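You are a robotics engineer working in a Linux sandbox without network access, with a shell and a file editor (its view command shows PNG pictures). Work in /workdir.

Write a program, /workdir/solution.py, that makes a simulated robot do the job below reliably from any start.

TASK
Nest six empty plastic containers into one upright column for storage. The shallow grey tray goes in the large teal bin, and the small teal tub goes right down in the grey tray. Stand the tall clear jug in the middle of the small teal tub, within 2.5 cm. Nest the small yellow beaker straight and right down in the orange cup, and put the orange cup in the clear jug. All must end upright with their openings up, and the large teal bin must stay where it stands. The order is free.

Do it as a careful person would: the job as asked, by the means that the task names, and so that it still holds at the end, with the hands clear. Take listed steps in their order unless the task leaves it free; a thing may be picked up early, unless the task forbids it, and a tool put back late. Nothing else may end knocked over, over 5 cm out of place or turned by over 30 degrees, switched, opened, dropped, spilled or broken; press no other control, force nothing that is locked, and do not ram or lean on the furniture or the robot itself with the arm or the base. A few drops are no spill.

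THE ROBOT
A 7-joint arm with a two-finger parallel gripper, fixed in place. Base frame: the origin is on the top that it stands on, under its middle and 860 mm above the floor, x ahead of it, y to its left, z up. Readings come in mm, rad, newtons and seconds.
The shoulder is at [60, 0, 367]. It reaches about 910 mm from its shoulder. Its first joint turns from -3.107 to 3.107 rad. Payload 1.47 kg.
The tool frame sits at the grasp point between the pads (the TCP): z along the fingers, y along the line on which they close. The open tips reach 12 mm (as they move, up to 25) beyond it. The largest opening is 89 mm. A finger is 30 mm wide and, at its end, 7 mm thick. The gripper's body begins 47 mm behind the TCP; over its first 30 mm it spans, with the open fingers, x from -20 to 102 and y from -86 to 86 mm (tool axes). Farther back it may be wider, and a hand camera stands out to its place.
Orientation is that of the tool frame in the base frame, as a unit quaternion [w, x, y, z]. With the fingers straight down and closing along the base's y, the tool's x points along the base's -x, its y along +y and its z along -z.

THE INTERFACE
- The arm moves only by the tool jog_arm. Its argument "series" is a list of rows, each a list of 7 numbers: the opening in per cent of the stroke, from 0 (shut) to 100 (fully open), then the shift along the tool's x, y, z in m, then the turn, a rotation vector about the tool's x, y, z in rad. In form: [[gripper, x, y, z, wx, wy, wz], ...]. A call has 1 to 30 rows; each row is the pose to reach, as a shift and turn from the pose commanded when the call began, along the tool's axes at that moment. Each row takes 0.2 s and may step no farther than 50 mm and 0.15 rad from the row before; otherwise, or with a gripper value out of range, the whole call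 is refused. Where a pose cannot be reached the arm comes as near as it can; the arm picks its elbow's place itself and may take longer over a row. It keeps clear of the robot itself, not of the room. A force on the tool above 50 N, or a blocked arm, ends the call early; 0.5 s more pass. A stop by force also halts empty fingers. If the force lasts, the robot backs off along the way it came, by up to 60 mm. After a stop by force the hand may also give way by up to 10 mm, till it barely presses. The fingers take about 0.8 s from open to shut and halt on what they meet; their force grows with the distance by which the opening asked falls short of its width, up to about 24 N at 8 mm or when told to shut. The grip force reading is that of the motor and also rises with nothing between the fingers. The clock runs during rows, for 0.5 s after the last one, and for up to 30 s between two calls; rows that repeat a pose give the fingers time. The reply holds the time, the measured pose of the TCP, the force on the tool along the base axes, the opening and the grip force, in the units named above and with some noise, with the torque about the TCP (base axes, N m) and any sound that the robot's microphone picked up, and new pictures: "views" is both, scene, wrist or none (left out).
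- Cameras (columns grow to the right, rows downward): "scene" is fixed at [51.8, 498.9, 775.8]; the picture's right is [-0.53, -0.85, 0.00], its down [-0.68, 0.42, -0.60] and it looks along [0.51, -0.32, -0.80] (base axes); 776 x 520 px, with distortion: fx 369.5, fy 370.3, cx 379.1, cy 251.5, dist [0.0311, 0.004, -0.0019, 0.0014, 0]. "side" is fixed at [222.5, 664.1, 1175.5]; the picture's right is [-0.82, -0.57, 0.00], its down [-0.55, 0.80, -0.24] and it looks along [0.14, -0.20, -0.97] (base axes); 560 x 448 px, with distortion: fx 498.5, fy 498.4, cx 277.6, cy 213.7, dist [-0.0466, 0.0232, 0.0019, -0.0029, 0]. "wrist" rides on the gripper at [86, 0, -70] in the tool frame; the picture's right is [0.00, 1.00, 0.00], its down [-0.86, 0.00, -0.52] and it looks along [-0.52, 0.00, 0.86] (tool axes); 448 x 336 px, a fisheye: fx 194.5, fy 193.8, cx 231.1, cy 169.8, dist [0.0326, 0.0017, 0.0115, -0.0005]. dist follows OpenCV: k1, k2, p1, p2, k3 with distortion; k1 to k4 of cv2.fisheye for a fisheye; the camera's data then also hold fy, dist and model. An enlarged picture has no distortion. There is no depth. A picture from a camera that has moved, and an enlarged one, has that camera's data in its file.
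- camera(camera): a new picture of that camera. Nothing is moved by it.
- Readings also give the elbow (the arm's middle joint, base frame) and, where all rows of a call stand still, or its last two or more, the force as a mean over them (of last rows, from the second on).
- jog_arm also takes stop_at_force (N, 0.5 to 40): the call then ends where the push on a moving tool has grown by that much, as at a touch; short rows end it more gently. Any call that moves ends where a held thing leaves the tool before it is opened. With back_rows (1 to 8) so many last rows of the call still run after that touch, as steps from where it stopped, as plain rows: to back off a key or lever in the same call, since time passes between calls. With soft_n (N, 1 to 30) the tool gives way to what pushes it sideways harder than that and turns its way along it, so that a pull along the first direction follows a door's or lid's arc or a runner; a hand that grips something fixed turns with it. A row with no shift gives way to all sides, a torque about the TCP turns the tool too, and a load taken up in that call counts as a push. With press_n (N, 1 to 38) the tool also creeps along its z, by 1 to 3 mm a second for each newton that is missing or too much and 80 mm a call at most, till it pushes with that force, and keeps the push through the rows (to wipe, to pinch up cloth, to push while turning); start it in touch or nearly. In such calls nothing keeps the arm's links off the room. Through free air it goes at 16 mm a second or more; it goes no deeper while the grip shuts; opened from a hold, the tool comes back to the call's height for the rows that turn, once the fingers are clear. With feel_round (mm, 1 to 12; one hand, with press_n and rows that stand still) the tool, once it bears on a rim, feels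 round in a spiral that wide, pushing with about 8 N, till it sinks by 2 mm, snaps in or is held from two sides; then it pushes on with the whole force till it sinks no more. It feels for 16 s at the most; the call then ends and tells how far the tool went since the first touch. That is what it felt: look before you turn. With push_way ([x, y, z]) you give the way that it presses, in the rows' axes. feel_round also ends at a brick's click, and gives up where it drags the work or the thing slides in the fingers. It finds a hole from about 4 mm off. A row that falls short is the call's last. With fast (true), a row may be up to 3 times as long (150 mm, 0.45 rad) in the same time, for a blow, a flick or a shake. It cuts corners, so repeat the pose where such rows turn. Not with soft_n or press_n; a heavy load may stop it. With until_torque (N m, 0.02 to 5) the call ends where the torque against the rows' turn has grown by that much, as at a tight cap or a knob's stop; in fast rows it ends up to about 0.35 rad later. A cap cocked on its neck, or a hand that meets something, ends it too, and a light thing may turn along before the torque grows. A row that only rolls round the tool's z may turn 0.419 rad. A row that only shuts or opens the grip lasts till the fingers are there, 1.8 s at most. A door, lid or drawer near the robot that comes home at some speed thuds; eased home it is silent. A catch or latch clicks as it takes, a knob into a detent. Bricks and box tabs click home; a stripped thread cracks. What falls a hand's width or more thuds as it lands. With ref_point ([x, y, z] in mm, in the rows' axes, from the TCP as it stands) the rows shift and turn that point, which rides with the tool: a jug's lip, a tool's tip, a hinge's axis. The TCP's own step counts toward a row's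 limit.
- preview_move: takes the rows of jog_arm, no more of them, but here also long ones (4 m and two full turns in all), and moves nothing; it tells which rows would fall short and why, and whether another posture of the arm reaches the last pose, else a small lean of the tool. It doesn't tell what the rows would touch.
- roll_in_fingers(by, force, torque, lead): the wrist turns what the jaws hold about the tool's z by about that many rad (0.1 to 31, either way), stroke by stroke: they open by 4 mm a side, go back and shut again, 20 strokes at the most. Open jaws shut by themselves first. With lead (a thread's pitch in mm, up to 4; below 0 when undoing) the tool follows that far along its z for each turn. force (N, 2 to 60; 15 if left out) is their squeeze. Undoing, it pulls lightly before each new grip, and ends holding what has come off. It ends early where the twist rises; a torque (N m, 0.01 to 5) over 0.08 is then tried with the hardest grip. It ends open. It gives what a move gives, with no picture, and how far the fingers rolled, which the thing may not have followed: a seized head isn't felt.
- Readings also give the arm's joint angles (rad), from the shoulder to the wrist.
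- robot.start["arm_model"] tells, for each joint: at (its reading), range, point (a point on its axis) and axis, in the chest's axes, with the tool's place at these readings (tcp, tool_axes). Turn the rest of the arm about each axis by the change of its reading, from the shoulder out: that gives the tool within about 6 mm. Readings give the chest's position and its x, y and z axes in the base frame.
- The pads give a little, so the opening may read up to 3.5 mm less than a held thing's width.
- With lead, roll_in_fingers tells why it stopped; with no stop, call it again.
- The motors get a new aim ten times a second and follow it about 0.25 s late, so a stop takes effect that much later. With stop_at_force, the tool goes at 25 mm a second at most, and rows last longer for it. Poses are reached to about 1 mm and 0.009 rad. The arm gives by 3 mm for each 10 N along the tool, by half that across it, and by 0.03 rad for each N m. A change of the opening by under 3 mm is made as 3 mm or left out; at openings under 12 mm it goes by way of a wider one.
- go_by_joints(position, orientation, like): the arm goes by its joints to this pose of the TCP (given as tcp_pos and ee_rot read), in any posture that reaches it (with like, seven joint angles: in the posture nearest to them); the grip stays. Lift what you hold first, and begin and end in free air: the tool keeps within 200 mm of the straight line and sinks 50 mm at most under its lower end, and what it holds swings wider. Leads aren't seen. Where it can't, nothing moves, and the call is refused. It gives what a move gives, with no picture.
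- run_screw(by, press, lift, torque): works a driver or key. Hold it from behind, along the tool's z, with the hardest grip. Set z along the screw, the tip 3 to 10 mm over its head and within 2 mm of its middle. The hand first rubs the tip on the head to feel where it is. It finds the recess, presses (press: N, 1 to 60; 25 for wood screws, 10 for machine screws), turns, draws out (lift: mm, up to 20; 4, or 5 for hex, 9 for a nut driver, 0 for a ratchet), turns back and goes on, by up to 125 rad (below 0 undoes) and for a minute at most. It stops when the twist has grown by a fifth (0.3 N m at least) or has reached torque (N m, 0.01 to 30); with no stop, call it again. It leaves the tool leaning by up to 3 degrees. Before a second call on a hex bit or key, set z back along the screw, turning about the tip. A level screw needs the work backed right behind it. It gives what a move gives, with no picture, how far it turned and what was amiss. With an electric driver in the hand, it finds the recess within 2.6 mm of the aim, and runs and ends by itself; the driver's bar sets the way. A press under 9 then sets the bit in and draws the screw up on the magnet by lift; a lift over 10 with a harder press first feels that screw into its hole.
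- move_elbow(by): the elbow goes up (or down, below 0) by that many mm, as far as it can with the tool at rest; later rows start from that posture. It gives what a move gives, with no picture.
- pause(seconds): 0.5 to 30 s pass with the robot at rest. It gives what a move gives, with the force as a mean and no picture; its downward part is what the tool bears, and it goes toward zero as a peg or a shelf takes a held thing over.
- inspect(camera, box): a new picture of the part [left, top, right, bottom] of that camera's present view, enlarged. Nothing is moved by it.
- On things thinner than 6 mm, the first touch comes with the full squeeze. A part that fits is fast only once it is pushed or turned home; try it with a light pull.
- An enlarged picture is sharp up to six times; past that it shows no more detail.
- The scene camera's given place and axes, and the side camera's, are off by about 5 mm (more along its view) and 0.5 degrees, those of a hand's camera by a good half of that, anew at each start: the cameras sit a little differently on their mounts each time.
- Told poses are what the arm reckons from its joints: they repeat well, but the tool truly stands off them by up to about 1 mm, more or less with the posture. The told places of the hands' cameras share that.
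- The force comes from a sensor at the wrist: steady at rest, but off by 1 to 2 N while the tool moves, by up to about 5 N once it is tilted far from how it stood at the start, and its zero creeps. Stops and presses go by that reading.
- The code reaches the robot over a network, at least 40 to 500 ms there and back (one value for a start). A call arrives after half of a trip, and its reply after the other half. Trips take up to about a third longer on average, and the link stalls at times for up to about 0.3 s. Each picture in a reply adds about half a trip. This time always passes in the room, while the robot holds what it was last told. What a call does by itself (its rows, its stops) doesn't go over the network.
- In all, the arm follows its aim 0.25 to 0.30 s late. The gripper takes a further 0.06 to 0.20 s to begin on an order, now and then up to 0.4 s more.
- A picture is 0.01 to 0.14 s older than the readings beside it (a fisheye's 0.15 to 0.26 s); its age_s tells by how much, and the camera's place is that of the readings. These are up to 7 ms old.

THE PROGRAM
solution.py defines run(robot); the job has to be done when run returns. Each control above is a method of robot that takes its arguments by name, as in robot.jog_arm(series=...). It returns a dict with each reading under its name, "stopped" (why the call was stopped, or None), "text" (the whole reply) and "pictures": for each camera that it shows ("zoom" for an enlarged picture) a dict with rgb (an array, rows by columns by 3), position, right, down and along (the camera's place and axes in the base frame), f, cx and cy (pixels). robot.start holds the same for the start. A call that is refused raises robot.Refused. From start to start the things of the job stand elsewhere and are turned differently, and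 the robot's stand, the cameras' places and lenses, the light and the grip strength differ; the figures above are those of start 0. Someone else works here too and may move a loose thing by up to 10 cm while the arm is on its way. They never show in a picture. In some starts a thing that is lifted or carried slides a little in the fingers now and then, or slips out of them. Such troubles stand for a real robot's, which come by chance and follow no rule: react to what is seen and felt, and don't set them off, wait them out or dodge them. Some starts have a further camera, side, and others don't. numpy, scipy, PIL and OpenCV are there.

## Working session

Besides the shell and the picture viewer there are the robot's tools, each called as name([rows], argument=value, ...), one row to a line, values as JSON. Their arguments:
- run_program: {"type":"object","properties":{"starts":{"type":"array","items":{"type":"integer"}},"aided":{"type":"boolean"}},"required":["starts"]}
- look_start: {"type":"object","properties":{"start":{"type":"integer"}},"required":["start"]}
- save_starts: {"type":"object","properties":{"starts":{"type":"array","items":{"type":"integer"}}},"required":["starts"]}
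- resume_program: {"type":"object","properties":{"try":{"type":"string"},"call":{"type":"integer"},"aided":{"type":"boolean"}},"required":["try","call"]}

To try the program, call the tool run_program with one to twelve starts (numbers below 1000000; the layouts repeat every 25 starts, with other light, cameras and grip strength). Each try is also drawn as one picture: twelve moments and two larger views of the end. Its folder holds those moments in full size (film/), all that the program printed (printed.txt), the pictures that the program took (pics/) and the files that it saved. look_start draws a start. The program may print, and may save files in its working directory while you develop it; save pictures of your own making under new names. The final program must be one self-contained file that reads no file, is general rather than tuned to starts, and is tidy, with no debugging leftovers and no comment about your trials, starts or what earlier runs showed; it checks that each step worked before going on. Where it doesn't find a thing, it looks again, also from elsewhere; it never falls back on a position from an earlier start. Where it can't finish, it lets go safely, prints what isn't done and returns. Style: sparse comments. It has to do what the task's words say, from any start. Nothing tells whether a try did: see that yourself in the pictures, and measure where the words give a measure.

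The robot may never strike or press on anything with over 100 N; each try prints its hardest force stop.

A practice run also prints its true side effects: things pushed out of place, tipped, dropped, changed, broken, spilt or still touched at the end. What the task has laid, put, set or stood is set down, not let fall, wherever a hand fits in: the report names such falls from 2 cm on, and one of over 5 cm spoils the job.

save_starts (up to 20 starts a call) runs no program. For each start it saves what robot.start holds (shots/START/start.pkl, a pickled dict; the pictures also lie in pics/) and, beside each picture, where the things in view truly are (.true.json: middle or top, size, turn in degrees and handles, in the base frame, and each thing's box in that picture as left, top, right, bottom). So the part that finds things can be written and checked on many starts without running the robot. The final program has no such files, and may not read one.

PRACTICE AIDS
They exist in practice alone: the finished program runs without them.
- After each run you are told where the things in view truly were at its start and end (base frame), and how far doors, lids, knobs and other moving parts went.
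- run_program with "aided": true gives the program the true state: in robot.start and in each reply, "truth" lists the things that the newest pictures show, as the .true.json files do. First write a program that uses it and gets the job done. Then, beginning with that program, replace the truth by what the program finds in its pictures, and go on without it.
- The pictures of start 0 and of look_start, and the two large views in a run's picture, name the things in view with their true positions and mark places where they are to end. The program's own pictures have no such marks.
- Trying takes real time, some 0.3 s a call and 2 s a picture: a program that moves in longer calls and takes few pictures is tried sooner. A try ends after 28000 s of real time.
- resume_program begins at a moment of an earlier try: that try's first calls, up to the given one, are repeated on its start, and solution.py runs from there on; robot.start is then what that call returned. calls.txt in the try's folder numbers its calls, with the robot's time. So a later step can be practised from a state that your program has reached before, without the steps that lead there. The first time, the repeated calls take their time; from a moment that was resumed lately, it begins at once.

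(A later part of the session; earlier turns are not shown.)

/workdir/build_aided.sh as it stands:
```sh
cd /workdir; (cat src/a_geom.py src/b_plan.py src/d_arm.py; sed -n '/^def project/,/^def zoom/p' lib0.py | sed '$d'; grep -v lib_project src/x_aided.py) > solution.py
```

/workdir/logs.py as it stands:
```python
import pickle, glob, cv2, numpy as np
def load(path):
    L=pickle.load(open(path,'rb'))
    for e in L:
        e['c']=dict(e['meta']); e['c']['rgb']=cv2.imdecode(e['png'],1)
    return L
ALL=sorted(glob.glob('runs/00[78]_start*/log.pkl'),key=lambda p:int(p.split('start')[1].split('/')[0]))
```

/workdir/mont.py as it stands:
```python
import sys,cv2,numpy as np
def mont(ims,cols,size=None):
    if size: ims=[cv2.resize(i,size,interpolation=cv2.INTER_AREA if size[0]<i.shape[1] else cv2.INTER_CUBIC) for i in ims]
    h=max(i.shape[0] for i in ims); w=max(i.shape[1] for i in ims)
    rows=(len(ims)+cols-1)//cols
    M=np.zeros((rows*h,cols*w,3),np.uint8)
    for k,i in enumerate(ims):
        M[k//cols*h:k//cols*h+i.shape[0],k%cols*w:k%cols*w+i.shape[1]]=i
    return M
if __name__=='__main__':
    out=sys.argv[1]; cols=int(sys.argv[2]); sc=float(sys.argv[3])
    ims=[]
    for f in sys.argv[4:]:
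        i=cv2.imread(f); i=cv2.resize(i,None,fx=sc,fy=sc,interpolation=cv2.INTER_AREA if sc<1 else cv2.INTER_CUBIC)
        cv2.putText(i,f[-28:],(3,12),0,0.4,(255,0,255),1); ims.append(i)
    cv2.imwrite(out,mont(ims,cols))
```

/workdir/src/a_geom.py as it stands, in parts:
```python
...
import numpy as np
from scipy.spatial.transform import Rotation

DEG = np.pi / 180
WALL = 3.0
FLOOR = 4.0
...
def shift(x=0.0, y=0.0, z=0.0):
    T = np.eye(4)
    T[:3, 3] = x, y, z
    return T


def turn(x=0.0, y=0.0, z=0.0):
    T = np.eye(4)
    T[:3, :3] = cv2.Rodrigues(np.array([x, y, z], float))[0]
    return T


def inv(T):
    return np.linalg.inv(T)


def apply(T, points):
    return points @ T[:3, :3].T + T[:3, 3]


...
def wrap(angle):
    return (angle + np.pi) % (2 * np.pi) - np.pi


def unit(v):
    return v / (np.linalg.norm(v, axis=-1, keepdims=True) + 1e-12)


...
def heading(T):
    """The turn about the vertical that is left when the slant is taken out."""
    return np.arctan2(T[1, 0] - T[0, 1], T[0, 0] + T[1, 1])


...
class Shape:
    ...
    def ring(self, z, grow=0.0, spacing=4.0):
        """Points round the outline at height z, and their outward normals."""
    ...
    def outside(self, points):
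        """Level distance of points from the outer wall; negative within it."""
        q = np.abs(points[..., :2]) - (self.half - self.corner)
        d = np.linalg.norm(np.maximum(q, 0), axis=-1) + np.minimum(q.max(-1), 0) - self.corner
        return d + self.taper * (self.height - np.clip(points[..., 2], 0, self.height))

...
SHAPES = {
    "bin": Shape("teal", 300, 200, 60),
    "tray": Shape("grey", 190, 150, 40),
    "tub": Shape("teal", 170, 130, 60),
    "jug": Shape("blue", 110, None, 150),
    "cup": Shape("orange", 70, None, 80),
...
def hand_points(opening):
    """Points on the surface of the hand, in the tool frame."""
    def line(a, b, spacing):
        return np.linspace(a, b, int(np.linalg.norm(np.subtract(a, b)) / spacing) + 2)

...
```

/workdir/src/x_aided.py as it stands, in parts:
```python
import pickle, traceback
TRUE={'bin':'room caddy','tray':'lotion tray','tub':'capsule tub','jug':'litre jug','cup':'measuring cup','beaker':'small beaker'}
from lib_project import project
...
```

View /workdir/v/a.png

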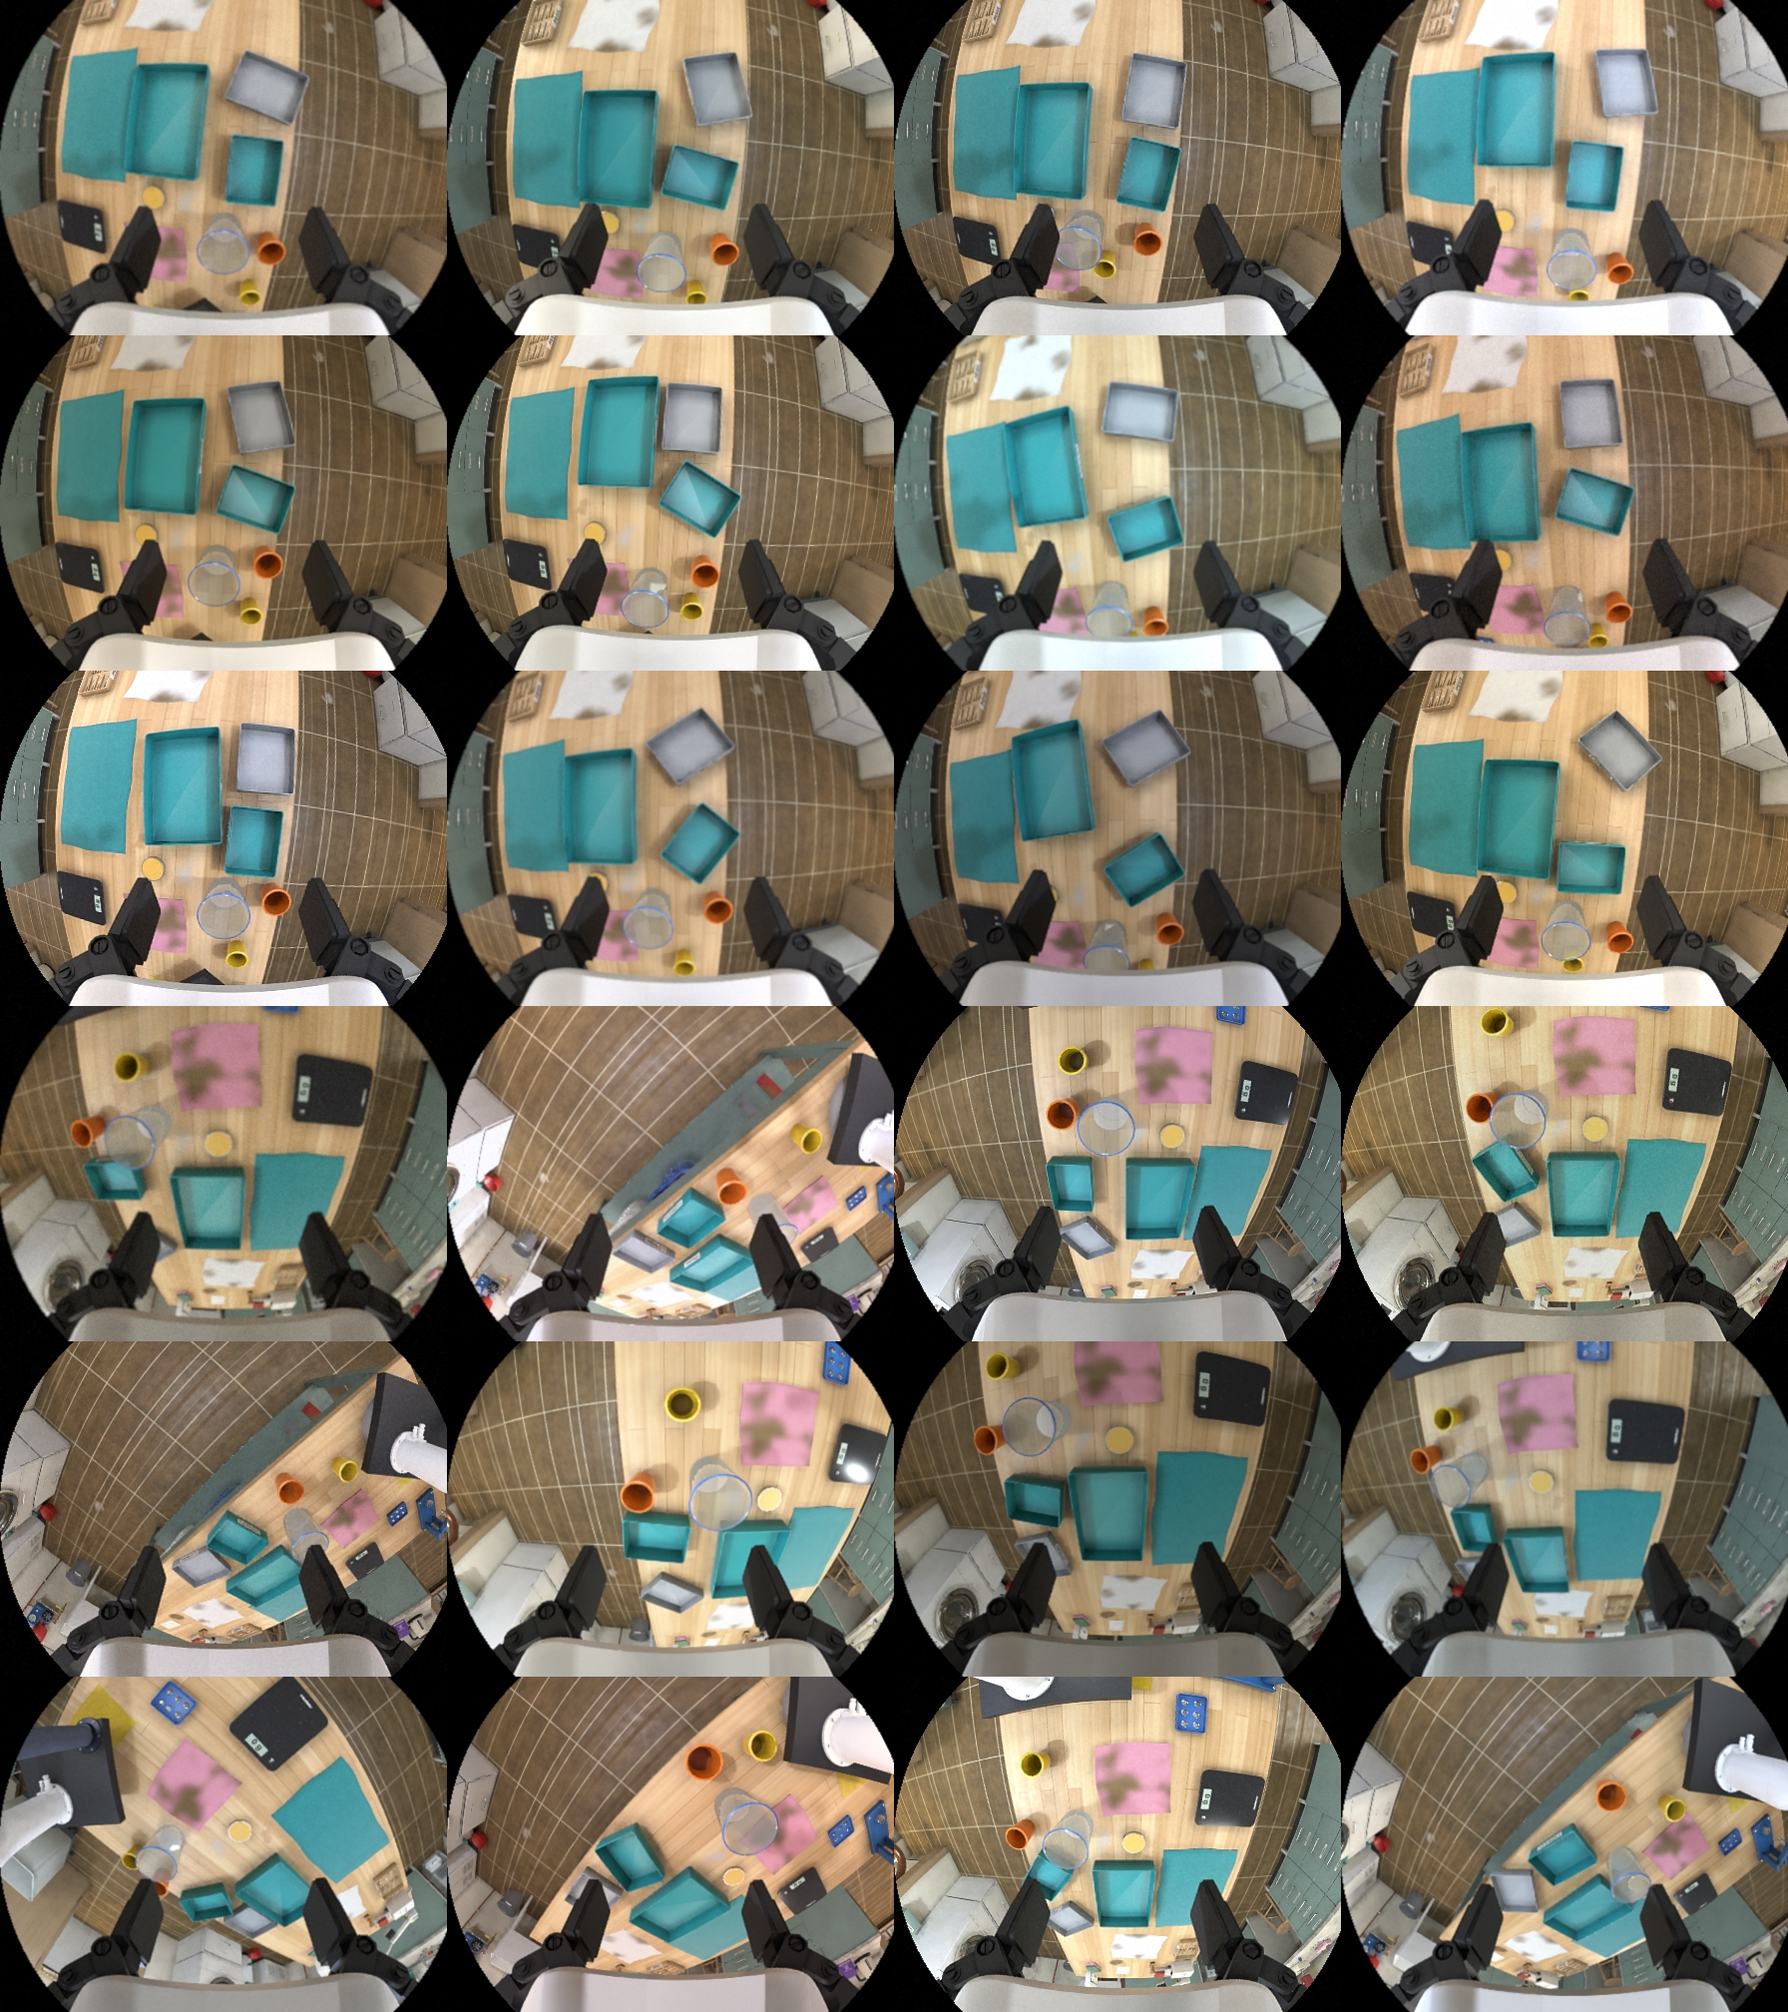

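View /workdir/v/b.png

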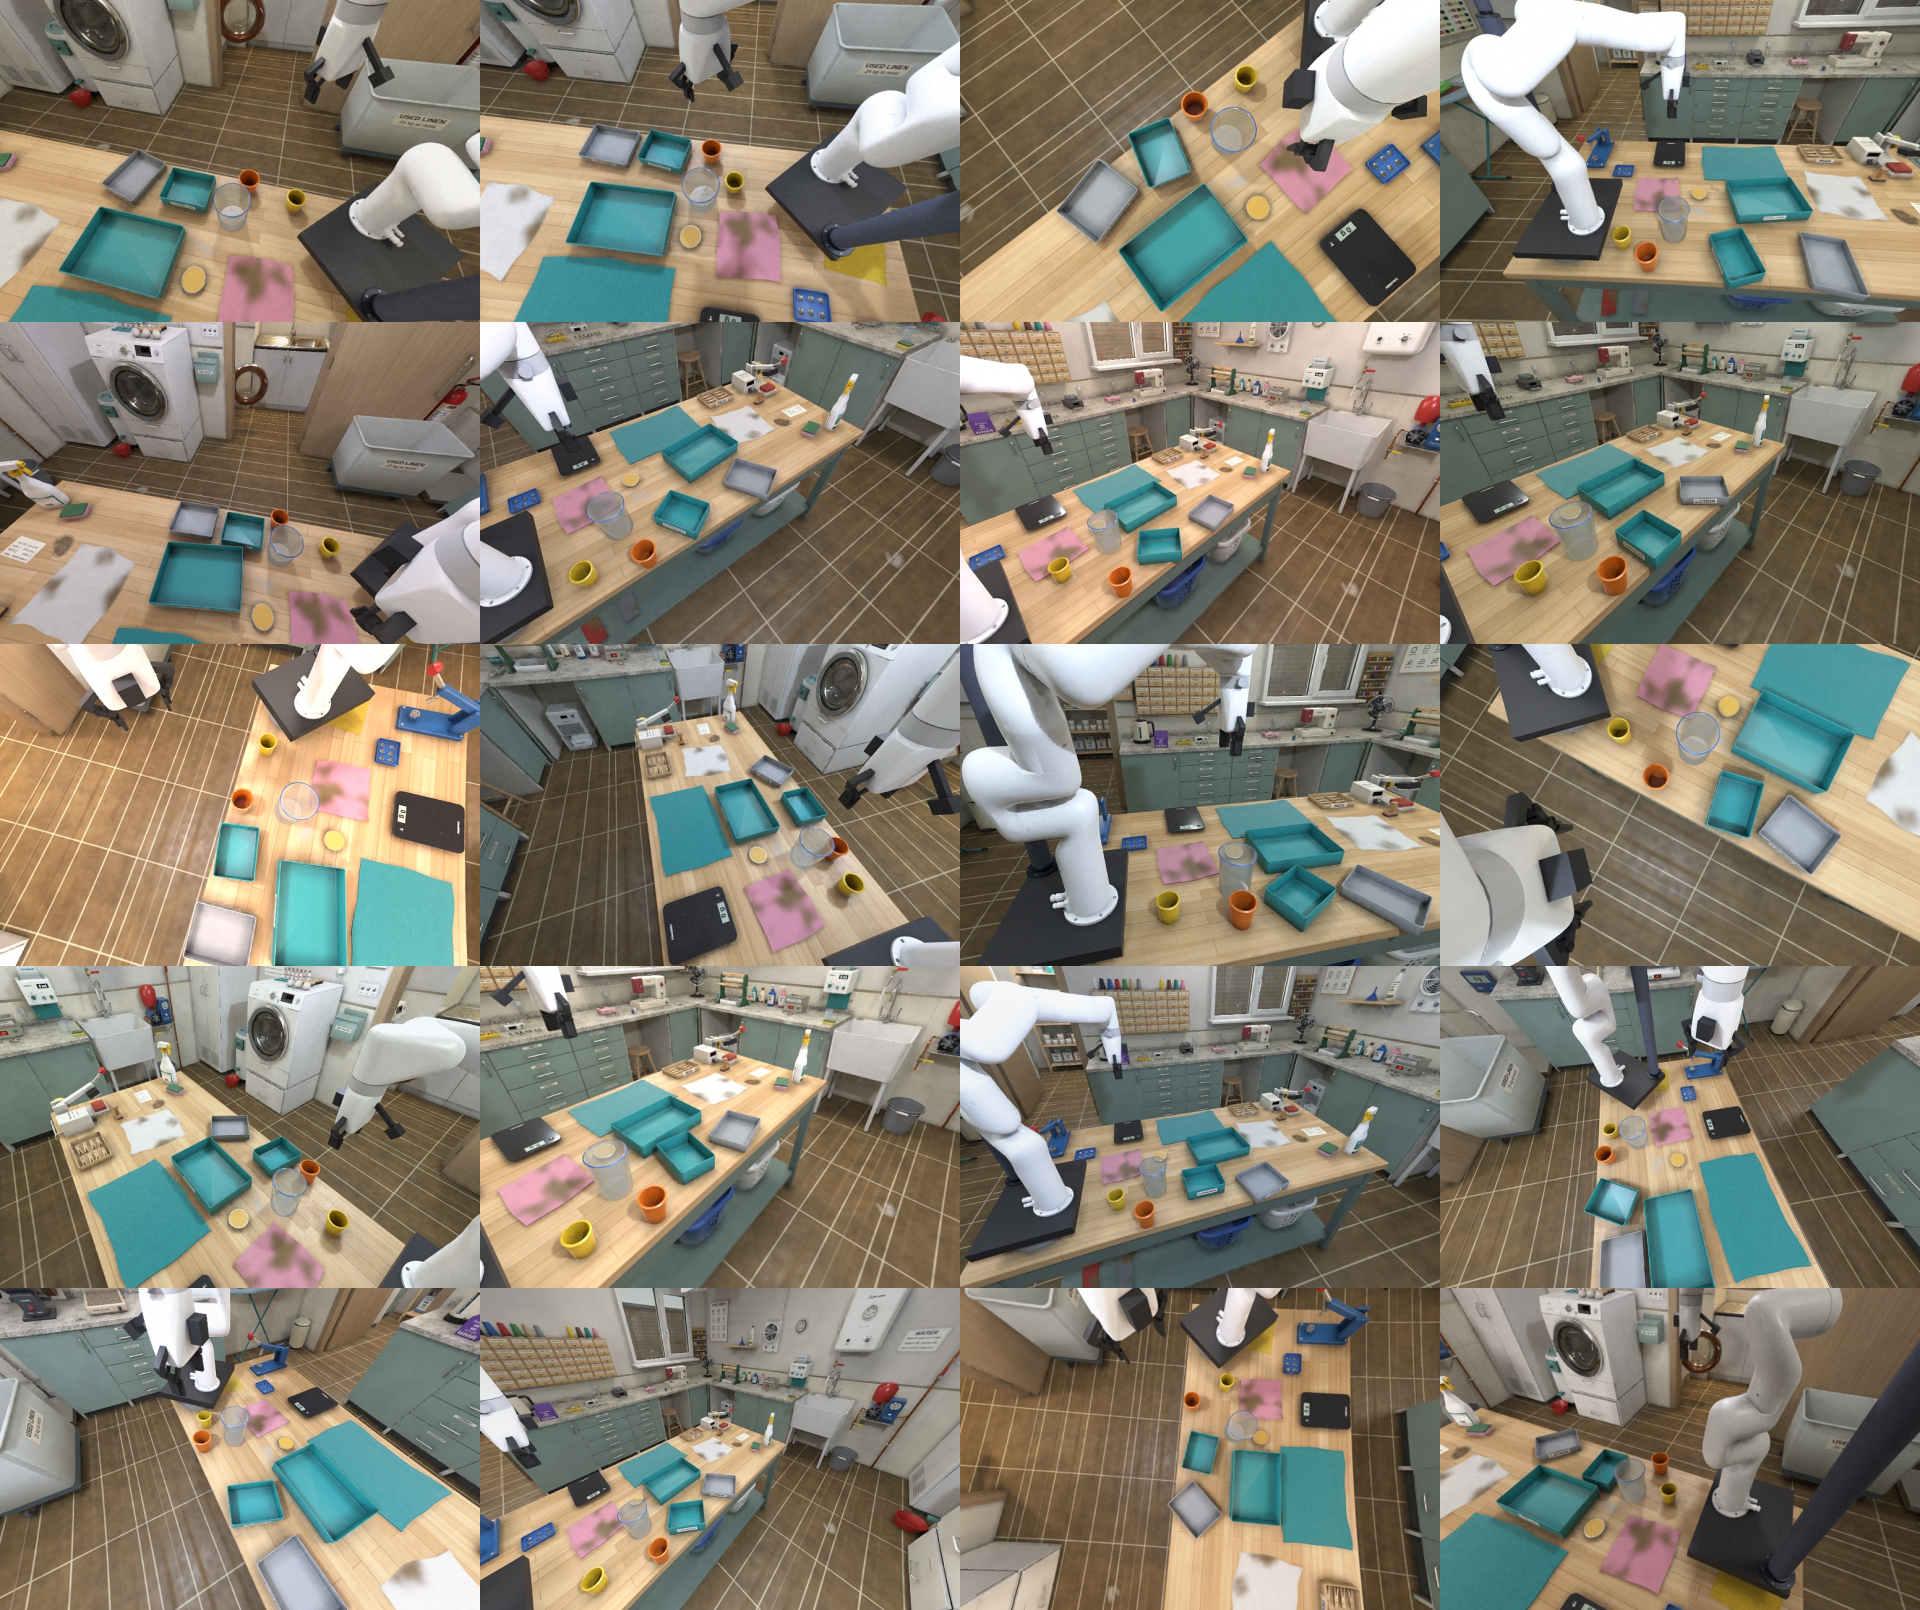

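```bash
cd /workdir
cat > colstat.py <<'EOF'
from logs import *
import json
exec(open('src/a_geom.py').read())
from lib0 import project
TRUE={'bin':'room caddy','tray':'lotion tray','tub':'capsule tub','jug':'litre jug','cup':'measuring cup','beaker':'small beaker'}
def tp(truth,n):
    for t in truth:
        if t['name']==TRUE[n] and 'size' in t: return shift(*t['centre'])@turn(z=t['yaw']*DEG)@shift(z=-t['size'][2]/2)
import matplotlib; matplotlib.use('Agg')
import matplotlib.pyplot as plt
fig,ax=plt.subplots(1,2,figsize=(18,9))
rng=np.random.default_rng(0)
for p in ALL:
    for e in load(p):
        if e['cam']!='wrist': continue
        rgb=cv2.GaussianBlur(e['c']['rgb'],(0,0),0.8).reshape(-1,3).astype(float)
        if e['tag'].startswith('look') or e['tag']=='survey':
            px=rgb[rng.integers(0,len(rgb),150)]
            px=px[px.max(1)>25]
            l=np.log(px+6)
            ax[0].scatter(l[:,0]-l[:,1],l[:,2]-l[:,1],c=px/255,s=5)
            hsv=cv2.cvtColor((px[None]/255).astype(np.float32),cv2.COLOR_RGB2HSV)[0]
            ax[1].scatter((hsv[:,0]+30)%360-30,hsv[:,1],c=px/255,s=5)
for a in ax: a.grid(); a.set_facecolor('k')
plt.tight_layout(); plt.savefig('v/a.png',dpi=100)
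EOF
python3 colstat.py
```

```text
Traceback (most recent call last):
  File "/workdir/colstat.py", line 9, in <module>
    import matplotlib; matplotlib.use('Agg')
    ^^^^^^^^^^^^^^^^^
ModuleNotFoundError: No module named 'matplotlib'
```

```bash
cd /workdir && cat > dev.py <<'EOF'
from logs import *
import json, glob, time, sys
from mont import mont
for f in ('a_geom','b_plan','c_vision'):
    try: exec(compile(open(f'src/{f}.py').read(),f,'exec'))
    except FileNotFoundError: pass
TRUE={'bin':'room caddy','tray':'lotion tray','tub':'capsule tub','jug':'litre jug','cup':'measuring cup','beaker':'small beaker'}
def tp(truth,n):
    for t in truth or []:
        if t['name']==TRUE[n] and 'size' in t: return shift(*t['centre'])@turn(z=t['yaw']*DEG)@shift(z=-t['size'][2]/2)
def tt(truth,n):
    for t in truth or []:
        if t['name']==TRUE[n] and 'size' in t: return t
EOF
cat > colstat.py <<'EOF'
from dev import *
A=np.zeros((800,1700,3),np.uint8)
rng=np.random.default_rng(0)
for k in range(-4,5):
    cv2.line(A,(400+k*100,0),(400+k*100,800),(60,60,60)); cv2.line(A,(0,400+k*100),(800,400+k*100),(60,60,60))
for h in range(-30,331,30):
    cv2.line(A,(int(850+(h+30)*2.3),0),(int(850+(h+30)*2.3),800),(60,60,60)); cv2.putText(A,str(h),(int(850+(h+30)*2.3),12),0,.4,(255,255,255))
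for s in range(11): cv2.line(A,(850,790-s*77),(1700,790-s*77),(60,60,60))
for p in ALL:
    for e in load(p):
        if e['cam']!='wrist': continue
        rgb=cv2.GaussianBlur(e['c']['rgb'],(0,0),0.8).reshape(-1,3).astype(float)
        if e['tag'].startswith('look') or e['tag']=='survey':
            px=rgb[rng.integers(0,len(rgb),400)]
            px=px[px.max(1)>25]
            l=np.log(px+6)
            hsv=cv2.cvtColor((px[None]/255).astype(np.float32),cv2.COLOR_RGB2HSV)[0]
            for q,a,b in zip(px,l,hsv):
                c=tuple(int(v) for v in q[::-1])
                cv2.circle(A,(int(400+200*(a[0]-a[1])),int(400-200*(a[2]-a[1]))),1,c,-1)
                cv2.circle(A,(int(850+((b[0]+30)%360)*2.3),int(790-770*b[1])),1,c,-1)
cv2.imwrite('v/a.png',A)
EOF
python3 colstat.py
```

```text
(no output)
```

View /workdir/v/a.png

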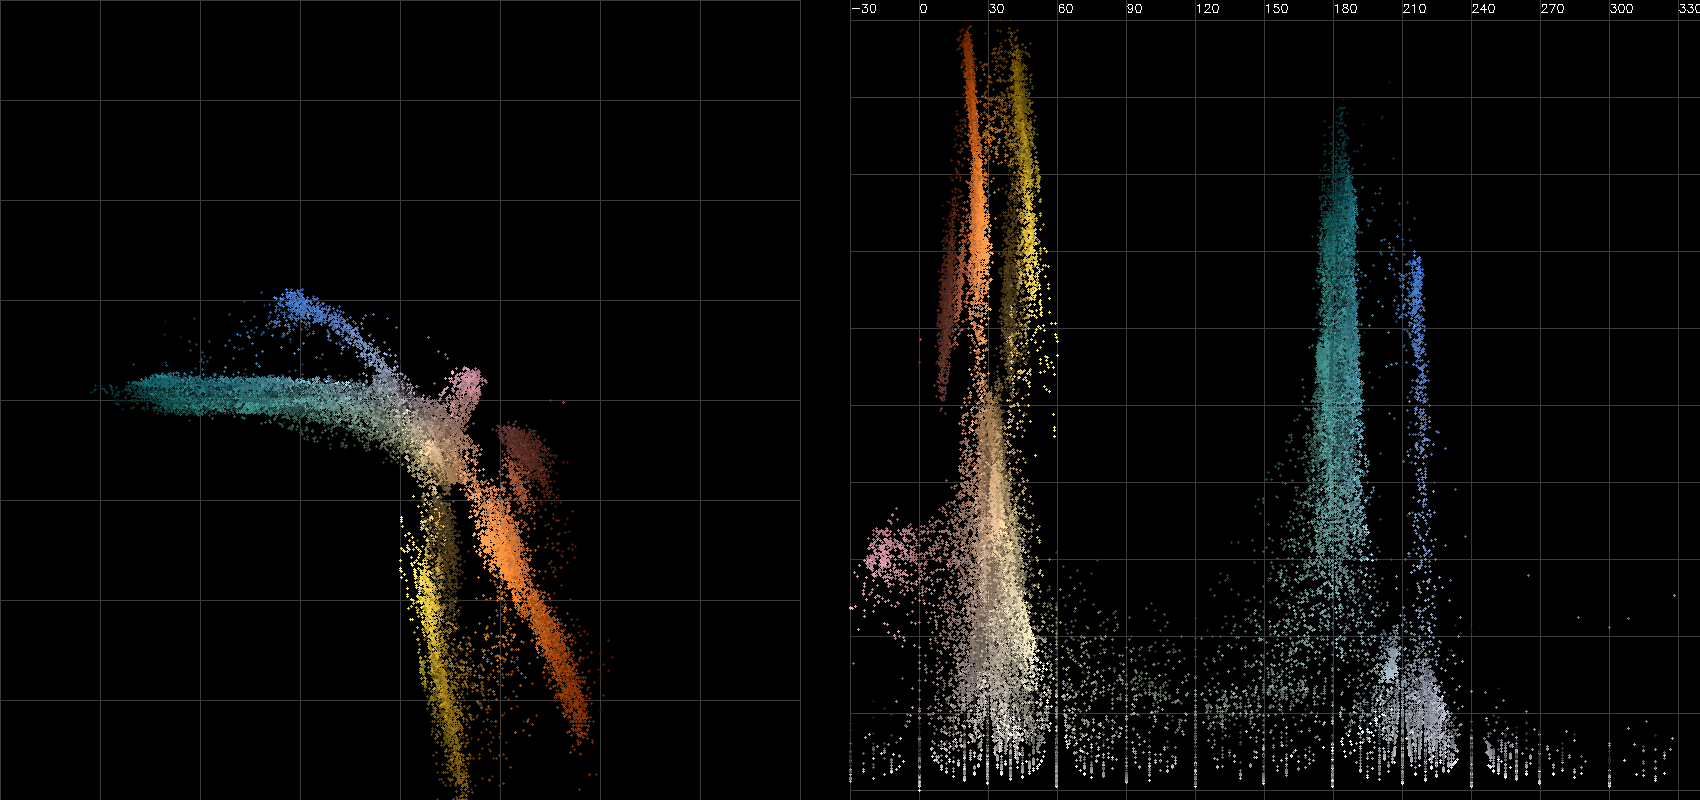

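```bash
cd /workdir && python3 - <<'EOF'
from dev import *
L=load(ALL[8])
print([t for t in L[3]['truth'] if 'size' in t][:2])
def get(tag,k=0): return [e for e in L if e['tag']==tag and e['cam']=='wrist'][k]['c']['rgb'][...,::-1]
def crop(i,x,y,w): return cv2.resize(i[y:y+w,x:x+w],(600,600),interpolation=cv2.INTER_CUBIC)
ims=[crop(get('lifted beaker'),150,110,170),crop(get('lifted cup'),110,100,200),crop(get('lifted jug'),100,80,250),crop(get('lifted tub'),100,0,200),crop(get('lifted tray'),100,0,200),crop(get('look tub'),60,60,160)]
cv2.imwrite('v/a.png',mont(ims,3))
EOF
```

```text
[{'name': 'lotion tray', 'centre': [649.0, 571.0, 20.0], 'size': [190.0, 150.0, 40.0], 'yaw': 47.0, 'tilt': 0, 'foot_top_z': [0.0, 40.0]}, {'name': 'room caddy', 'centre': [431.0, 651.0, 30.0], 'size': [300.0, 200.0, 60.0], 'yaw': -128.0, 'tilt': 0, 'foot_top_z': [0.0, 60.0]}]
```

View /workdir/v/a.png

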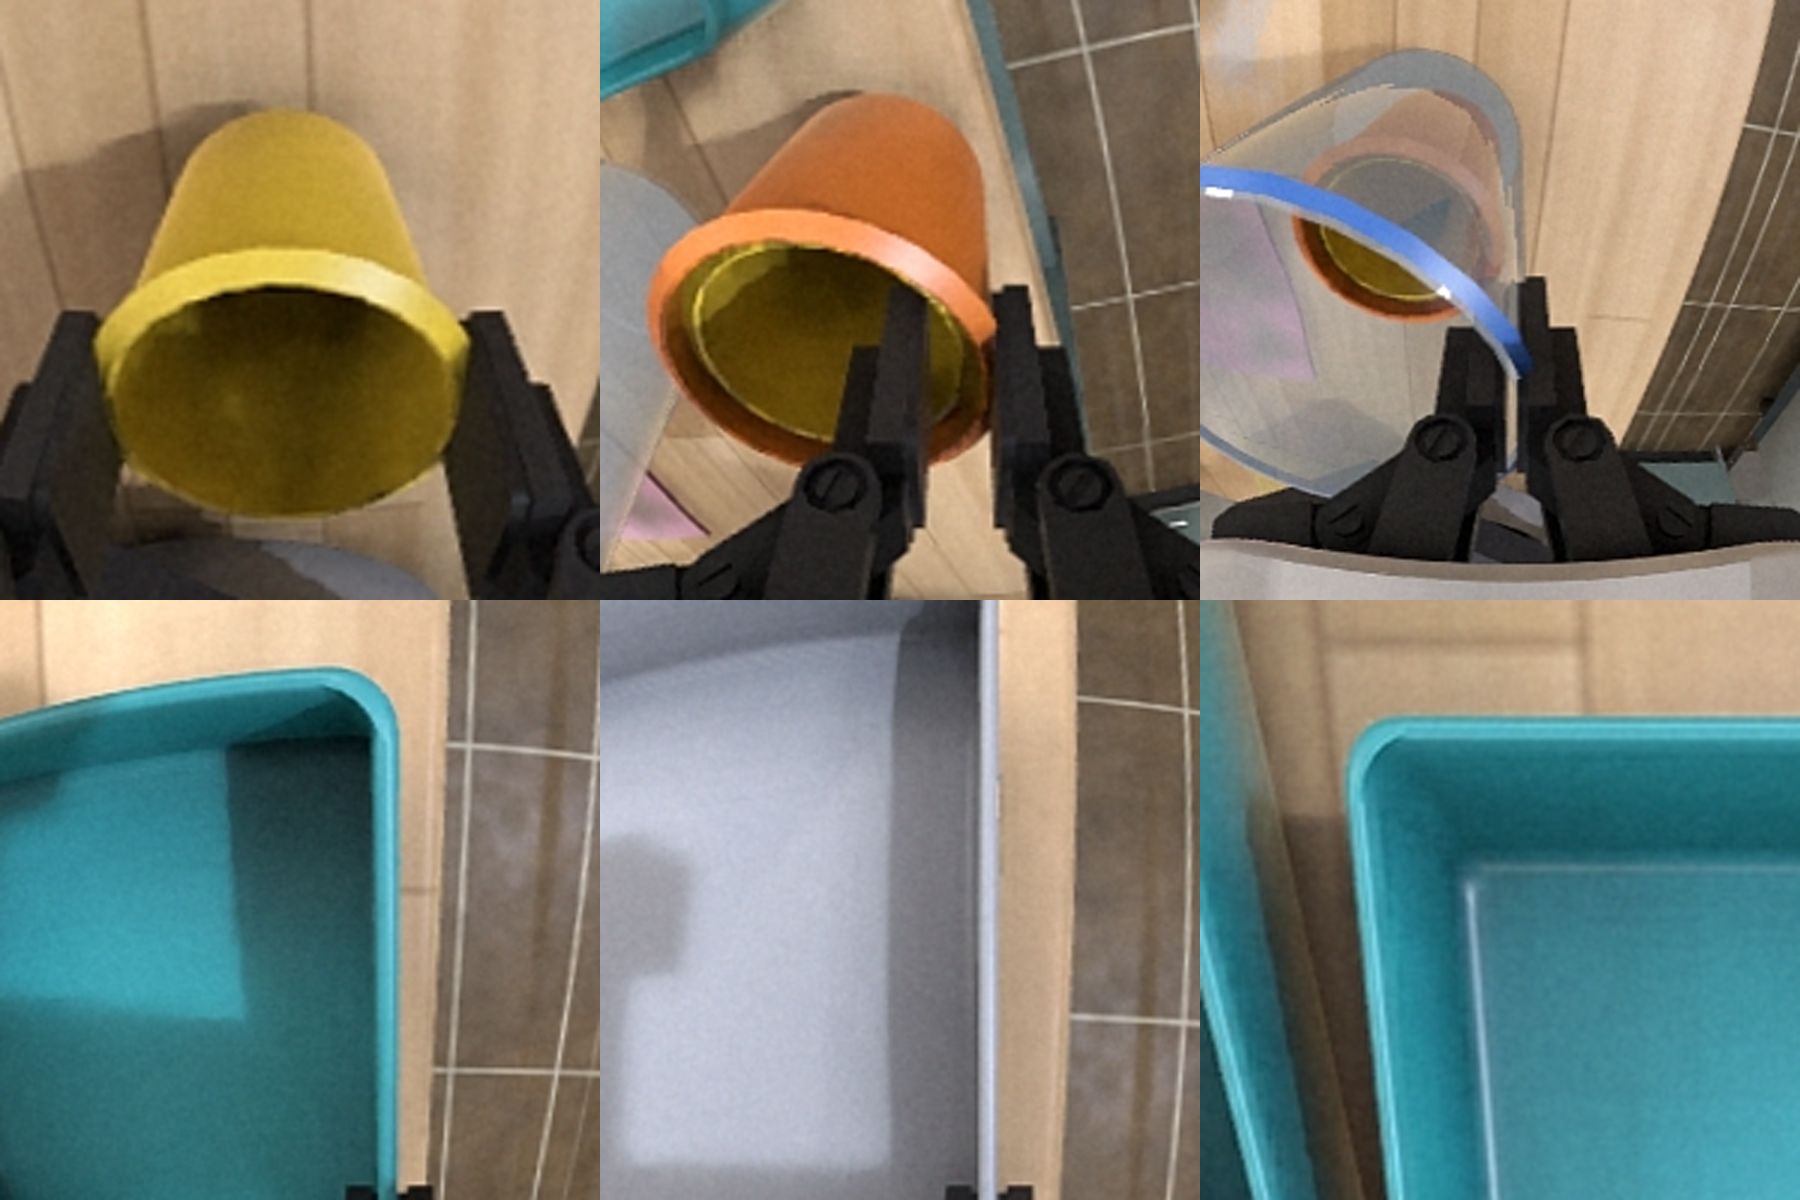

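```bash
cd /workdir && cat > src/c_vision.py <<'EOF'


# ---------------------------------------------------------------- seeing

# Per colour: weights on red, green and blue whose least sum is its tint, and the share of the brightness that counts.
TINTS = {
    "teal": ([[-1.0, 0.5, 0.5]], 0.20),
    "grey": ([[-0.65, 0.0, 1.0], [0.8, 0.0, -0.36]], 0.17),
    "blue": ([[-0.15, -0.85, 1.0]], 0.06),
    "orange": ([[1.0, -1.0, -0.3]], 0.15),
    "yellow": ([[-0.5, 1.5, -1.25]], 0.22),
}
# Corners of a lip's cross-section, outward from the wall and up from the rim.
BEAD = np.array([[-3.4, -1.5], [-2.7, -0.3], [-1.4, 0.2], [-0.1, -0.3], [0.6, -1.5]])
BEVEL = np.array([[-2.5, -1.0], [-1.7, 0.0], [2.2, -5.5]])


def tint(rgb, colour):
    return (rgb @ np.float32(TINTS[colour][0]).T).min(-1)


def likeness(rgb, colour):
    share = tint(rgb, colour) / (rgb.max(-1) + 20)
    return np.clip(0.5 + (share - TINTS[colour][1]) / 0.12, 0, 1)


class View:
    """A picture with its camera; hand holds points of the gripper if that may be in the way."""

    def __init__(self, picture, mount=np.eye(4), hand=None):
        self.lens, self.hand = picture, hand
        self.rgb = cv2.GaussianBlur(np.float32(picture["rgb"][..., :3]), (0, 0), 0.6)
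        self.told = np.eye(4)
        self.told[:3] = np.column_stack([picture[key] for key in ("right", "down", "along", "position")])
        self.pose = self.told @ mount
        if picture.get("model") == "fisheye":
            lit = np.uint8(cv2.blur(self.rgb.max(-1), (5, 5)) > 12)
            inside = cv2.fillConvexPoly(lit * 0, cv2.convexHull(cv2.findNonZero(lit)), 1)
            self.rgb[cv2.erode(inside, np.ones((11, 11), np.uint8)) == 0] = np.nan

    @property
    def eye(self):
        return self.pose[:3, 3]

    def project(self, points):
        x, y, z = np.moveaxis(apply(inv(self.pose), points), -1, 0)
        k = self.lens.get("dist")
        if self.lens.get("model") == "fisheye":
            r = np.hypot(x, y) + 1e-9
            angle = np.minimum(np.arctan2(r, z), 1.7)
            stretch = angle * np.polyval([*k[::-1], 1], angle ** 2) / r
            a, b = x * stretch, y * stretch
        else:
            a, b = x / np.maximum(z, 1e-3), y / np.maximum(z, 1e-3)
            if k is not None:
                r = np.minimum(a * a + b * b, 2.5)
                stretch = np.polyval([k[4], k[1], k[0], 1], r) + 2 * (k[2] * b + k[3] * a)
                a, b = a * stretch + k[3] * r, b * stretch + k[2] * r
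        f = self.lens["f"]
        return np.stack([f * a + self.lens["cx"], self.lens.get("fy", f) * b + self.lens["cy"]], -1)

    def sample(self, points):
        """Colours at a grid of points; NaN outside the picture."""
        pixels = np.float32(np.clip(self.project(points), -10, 9999))
        return cv2.remap(self.rgb, pixels, None, cv2.INTER_LINEAR, borderValue=(np.nan,) * 3)

    def hidden(self, points, poses):
        """Which points lie behind the hand or behind a wall of these containers."""
        hidden = np.zeros(len(points), bool)
        if self.hand is not None:
            parts, rays = self.hand - self.eye, points - self.eye
            along = unit(rays) @ parts.T
            near = (parts ** 2).sum(1) - along ** 2 < 8 ** 2
            hidden = (near & (along > 30) & (along < np.linalg.norm(rays, axis=1, keepdims=True))).any(1)
        for name, T in poses.items():
            shape, back = SHAPES[name], inv(T)
            start, eye = apply(back, points), apply(back, self.eye)
            low, high = (np.clip((z - start[:, 2]) / (eye[2] - start[:, 2]), 0, 1) for z in (0, shape.height))
            t = np.linspace(low, high, 10).T[..., None]
            d = shape.outside(start[:, None] * (1 - t) + eye * t)
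            hidden |= (low != high) & (d.min(1) < 4) & ((d.max(1) > -shape.wall) | (start[:, 2] < 0))
        return hidden


def outline(name, T, view, others):
    """The container's edges in view: points, the way across each from its bright side, and which are tint edges."""
    shape, up = SHAPES[name], np.array([0, 0, 1.0])
    eye = apply(inv(T), view.eye)
    foot, out = shape.ring(0, 0, max(2.5, shape.span / 25))
    section = BEVEL if shape.round else BEAD
    lip = foot[:, None] + out[:, None] * section[:, :1] + up * (shape.height + section[:, 1:])

    def across(points):
        return unit(np.cross(points - eye, np.cross(up, out)))

    def beyond(a, b):
        return ((a - eye) * across(b)).sum(1)

    extent = (lip * across(lip.mean(1))[:, None]).sum(2)
    outer, inner = (lip[np.arange(len(lip)), pick(extent, 1)] for pick in (np.argmax, np.argmin))
    bottom = foot - out * (shape.taper * shape.height + 1.0 * shape.round) + up * 0.5
    floor = foot - out * WALL + up * FLOOR
    backed = beyond(bottom, outer) > 1
    clear, everywhere = name == "jug", np.ones(len(foot), bool)
    through = floor + (eye - floor) * (shape.height - FLOOR) / (eye[2] - FLOOR)
    edges = [(outer, 1, ~backed | clear, everywhere), (inner, -1, everywhere & clear, everywhere),
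             (bottom, 1, everywhere, (beyond(bottom, outer) > 3) & (not clear)),
             (floor, 1, ~everywhere, (shape.outside(through) < -WALL - 4) & (not shape.round))]
    points = apply(T, np.vstack([p[shown] for p, _, _, shown in edges]))
    ways = np.vstack([sign * across(p)[shown] for p, sign, _, shown in edges]) @ T[:3, :3].T
    tinted = np.concatenate([kind[shown] for _, _, kind, shown in edges])
    kinds = np.concatenate([np.full(shown.sum(), k) for k, (_, _, _, shown) in enumerate(edges)])
    keep = np.isfinite(view.sample(points[None])[0, :, 0]) & ~view.hidden(points, others)
    keep &= points[:, 2] > -20
    return points[keep], ways[keep], tinted[keep], kinds[keep]


def contrast(view, colour, points, ways, tinted, offsets):
    """How clearly an edge of this colour shows at each offset across each expected edge."""
    along = np.cross(unit(points - view.eye), ways)
    lines = points[:, None] + ways[:, None] * offsets[:, None]
    rgb = sum(view.sample(lines + s * along[:, None]) for s in (-1, 0, 1)) / 3
    pixel = np.median(np.linalg.norm(points - view.eye, axis=1)) / view.lens["f"]
    step = offsets[1] - offsets[0]
    width = max(0.7, 0.8 * pixel, step) / step
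    taps = np.arange(-int(2.5 * width), int(2.5 * width) + 1)
    side = np.maximum(-taps, 0) * np.exp(-0.5 * (taps / width) ** 2)
    before, after = (correlate1d(rgb, w / side.sum(), axis=1, mode="nearest") for w in (side, side[::-1]))
    fall = np.where(tinted[:, None], tint(before, colour) - tint(after, colour), (before - after).mean(-1))
    level = (before + after).max(-1) / 2 + 40
    return np.nan_to_num(np.maximum(fall, 0) / level), np.nan_to_num(likeness(before, colour))


class Fit:
    """A container's pose fitted to edges. It shifts along and turns about the axes of frame by about slack mm."""

    def __init__(self, name, T, views, others, frame, slack, span):
        self.name, self.start, self.views, self.others, self.frame = name, T, views, others, frame
        self.lever = SHAPES[name].span
        self.slack, self.change = np.array(slack, float), np.zeros(6)
        self.support = self.count = 0
        free = np.flatnonzero(self.slack >= 10)
        while span >= 2:
            self.search(free, span)
            span /= 3.5
        for window in (2.0, 1.2, 1.2):
            self.refine(window)

    @property
    def pose(self):
        return self.frame @ shift(*self.change[:3]) @ turn(*self.change[3:] / self.lever) @ inv(self.frame) @ self.start

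    def scan(self, offsets):
        """Per view: the edge points, the ways across them, how they move with the pose, and what shows there."""
        for view in self.views:
            points, ways, tinted, self.kinds = outline(self.name, self.pose, view, self.others)
            if len(points):
                local, way = apply(inv(self.frame), points) - self.change[:3], ways @ self.frame[:3, :3]
                slopes = np.hstack([way, np.cross(local, way) / self.lever])
                yield view, points, ways, slopes, *contrast(view, SHAPES[self.name].colour, points, ways, tinted, offsets)

    def search(self, free, span):
        grid = np.array(list(product(np.linspace(-span, span, 15), repeat=len(free))))
        step = max(0.4, span / 16)
        offsets = step * np.arange(-40, 41)
        scores = -0.01 * np.linalg.norm(grid, axis=1)
        for _, _, _, slopes, fall, alike in self.scan(offsets):
            merit = maximum_filter1d(alike * fall / (fall + 0.12), 3)
            places = np.clip(np.rint(grid @ slopes[:, free].T / step).astype(int) + 40, 0, 80)
            scores += merit[np.arange(len(merit)), places].sum(1)
        self.change[free] += grid[scores.argmax()]

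    def refine(self, window):
        offsets = 0.25 * np.arange(-32, 33)
        normal, pull = np.diag(self.slack ** -2), -self.change / self.slack ** 2
        self.matches, good = [], []
        for view, points, ways, slopes, fall, alike in self.scan(offsets):
            pixel = np.linalg.norm(points - view.eye, axis=1) / view.lens["f"]
            width = window * np.maximum(1, pixel)
            crest = (fall >= maximum_filter1d(fall, 5)) * fall * alike
            best = (crest * np.exp(-0.5 * (offsets / width[:, None]) ** 2)).argmax(1)
            strength, miss = crest[np.arange(len(best)), best], offsets[best]
            weights = (strength / (strength + 0.1)) ** 2 / (1 + (2 * miss / width) ** 2) / (0.5 + pixel) ** 2
            normal += slopes.T @ (weights[:, None] * slopes)
            pull += slopes.T @ (weights * miss)
            good.append((strength > 0.03) & (np.abs(miss) < 1.3 * width))
            self.matches.append((view, points, ways, slopes, weights, miss))
        self.change += np.linalg.solve(normal, pull)
        if good:
            self.count, self.support = sum(map(len, good)), np.concatenate(good).mean()
EOF
python3 - <<'EOF'
import re
s=open('/workdir/src/a_geom.py').read()
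s=s.replace("from scipy.spatial.transform import Rotation","from scipy.ndimage import correlate1d, maximum_filter1d\nfrom scipy.spatial.transform import Rotation")
open('/workdir/src/a_geom.py','w').write(s)
EOF
cat >> dev.py <<'EOF'
def mkview(e,mount=np.eye(4)):
    return View(e['c'],mount,apply(e['tool'],hand_points(round(e['width']))) if e['cam']=='wrist' else None)
def draw(view,name,T,others={},im=None,sc=1):
    if im is None: im=cv2.resize(np.ascontiguousarray(view.lens['rgb'][...,::-1]),None,fx=sc,fy=sc,interpolation=cv2.INTER_CUBIC)
    p,w,t,k=outline(name,T,view,others)
    if len(p):
      for q,kk in zip((view.project(p)+.5)*sc-.5,t): cv2.circle(im,(int(round(q[0])),int(round(q[1]))),1,(0,0,255) if kk else (255,0,255),-1)
    return im
def rest(name): return [99,99,.01,.01,.01,.01 if SHAPES[name].round else 99]
EOF
cat > t_fit.py <<'EOF'
from dev import *
rng=np.random.default_rng(0)
R={}
t0=time.time(); n=0
for p in ALL:
    for i,e in enumerate(load(p)):
        w=e['tag'].split()
        if w[0] not in('look','hover'): continue
        name=w[1]; T=tp(e['truth'],name)
        if T is None: print('no truth',p,i); continue
        if tt(e['truth'],name)['tilt']>2: continue
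        T0=T@shift(*rng.uniform(-10,10,2))@turn(z=0 if SHAPES[name].round else rng.uniform(-5,5)*DEG)
        others={n:P for n,P in e['poses'].items() if n!=name}
        v=mkview(e); f=Fit(name,T0,[v],others,T0,rest(name),16); n+=1
        d=(f.pose-T)[:3,3]@e['tool'][:3,:3]
        R.setdefault(e['tag'],[]).append((p.split('start')[1][:2],i,np.linalg.norm(d),wrap(heading(f.pose)-heading(T))/DEG,f.support,f.count))
print((time.time()-t0)/n)
for k,v in R.items():
    a=np.array([x[2:] for x in v])
    print(k,len(v),'err med %.1f max %.1f yaw max %.1f support min %.2f med %.2f count min %d'%(np.median(a[:,0]),a[:,0].max(),np.abs(a[:,1]).max(),a[:,2].min(),np.median(a[:,2]),a[:,3].min()),[x[:2] for x in v if x[2]>9][:6])
EOF
python3 t_fit.py
```

```text
0.061054243871817
look cup 49 err med 2.7 max 5.6 yaw max 0.0 support min 0.51 med 0.76 count min 174 []
look beaker 13 err med 2.7 max 5.2 yaw max 0.0 support min 0.69 med 0.81 count min 150 []
hover beaker 13 err med 2.4 max 5.3 yaw max 0.0 support min 0.35 med 0.64 count min 59 []
look jug 36 err med 3.8 max 6.8 yaw max 0.0 support min 0.35 med 0.43 count min 276 []
hover cup 12 err med 2.9 max 4.2 yaw max 0.0 support min 0.53 med 0.65 count min 128 []
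look bin 15 err med 3.4 max 6.0 yaw max 0.4 support min 0.67 med 0.94 count min 396 []
look tray 33 err med 2.3 max 6.4 yaw max 0.8 support min 0.56 med 0.89 count min 359 []
hover tray 13 err med 3.2 max 10.2 yaw max 1.2 support min 0.49 med 0.62 count min 295 [('0/', 25), ('4/', 25), ('7/', 25)]
look tub 42 err med 2.9 max 22.9 yaw max 0.6 support min 0.52 med 0.91 count min 90 [('5/', 61), ('8/', 56)]
hover tub 15 err med 2.9 max 8.9 yaw max 0.8 support min 0.52 med 0.78 count min 255 []
hover jug 12 err med 3.3 max 5.8 yaw max 0.0 support min 0.40 med 0.52 count min 225 []
```

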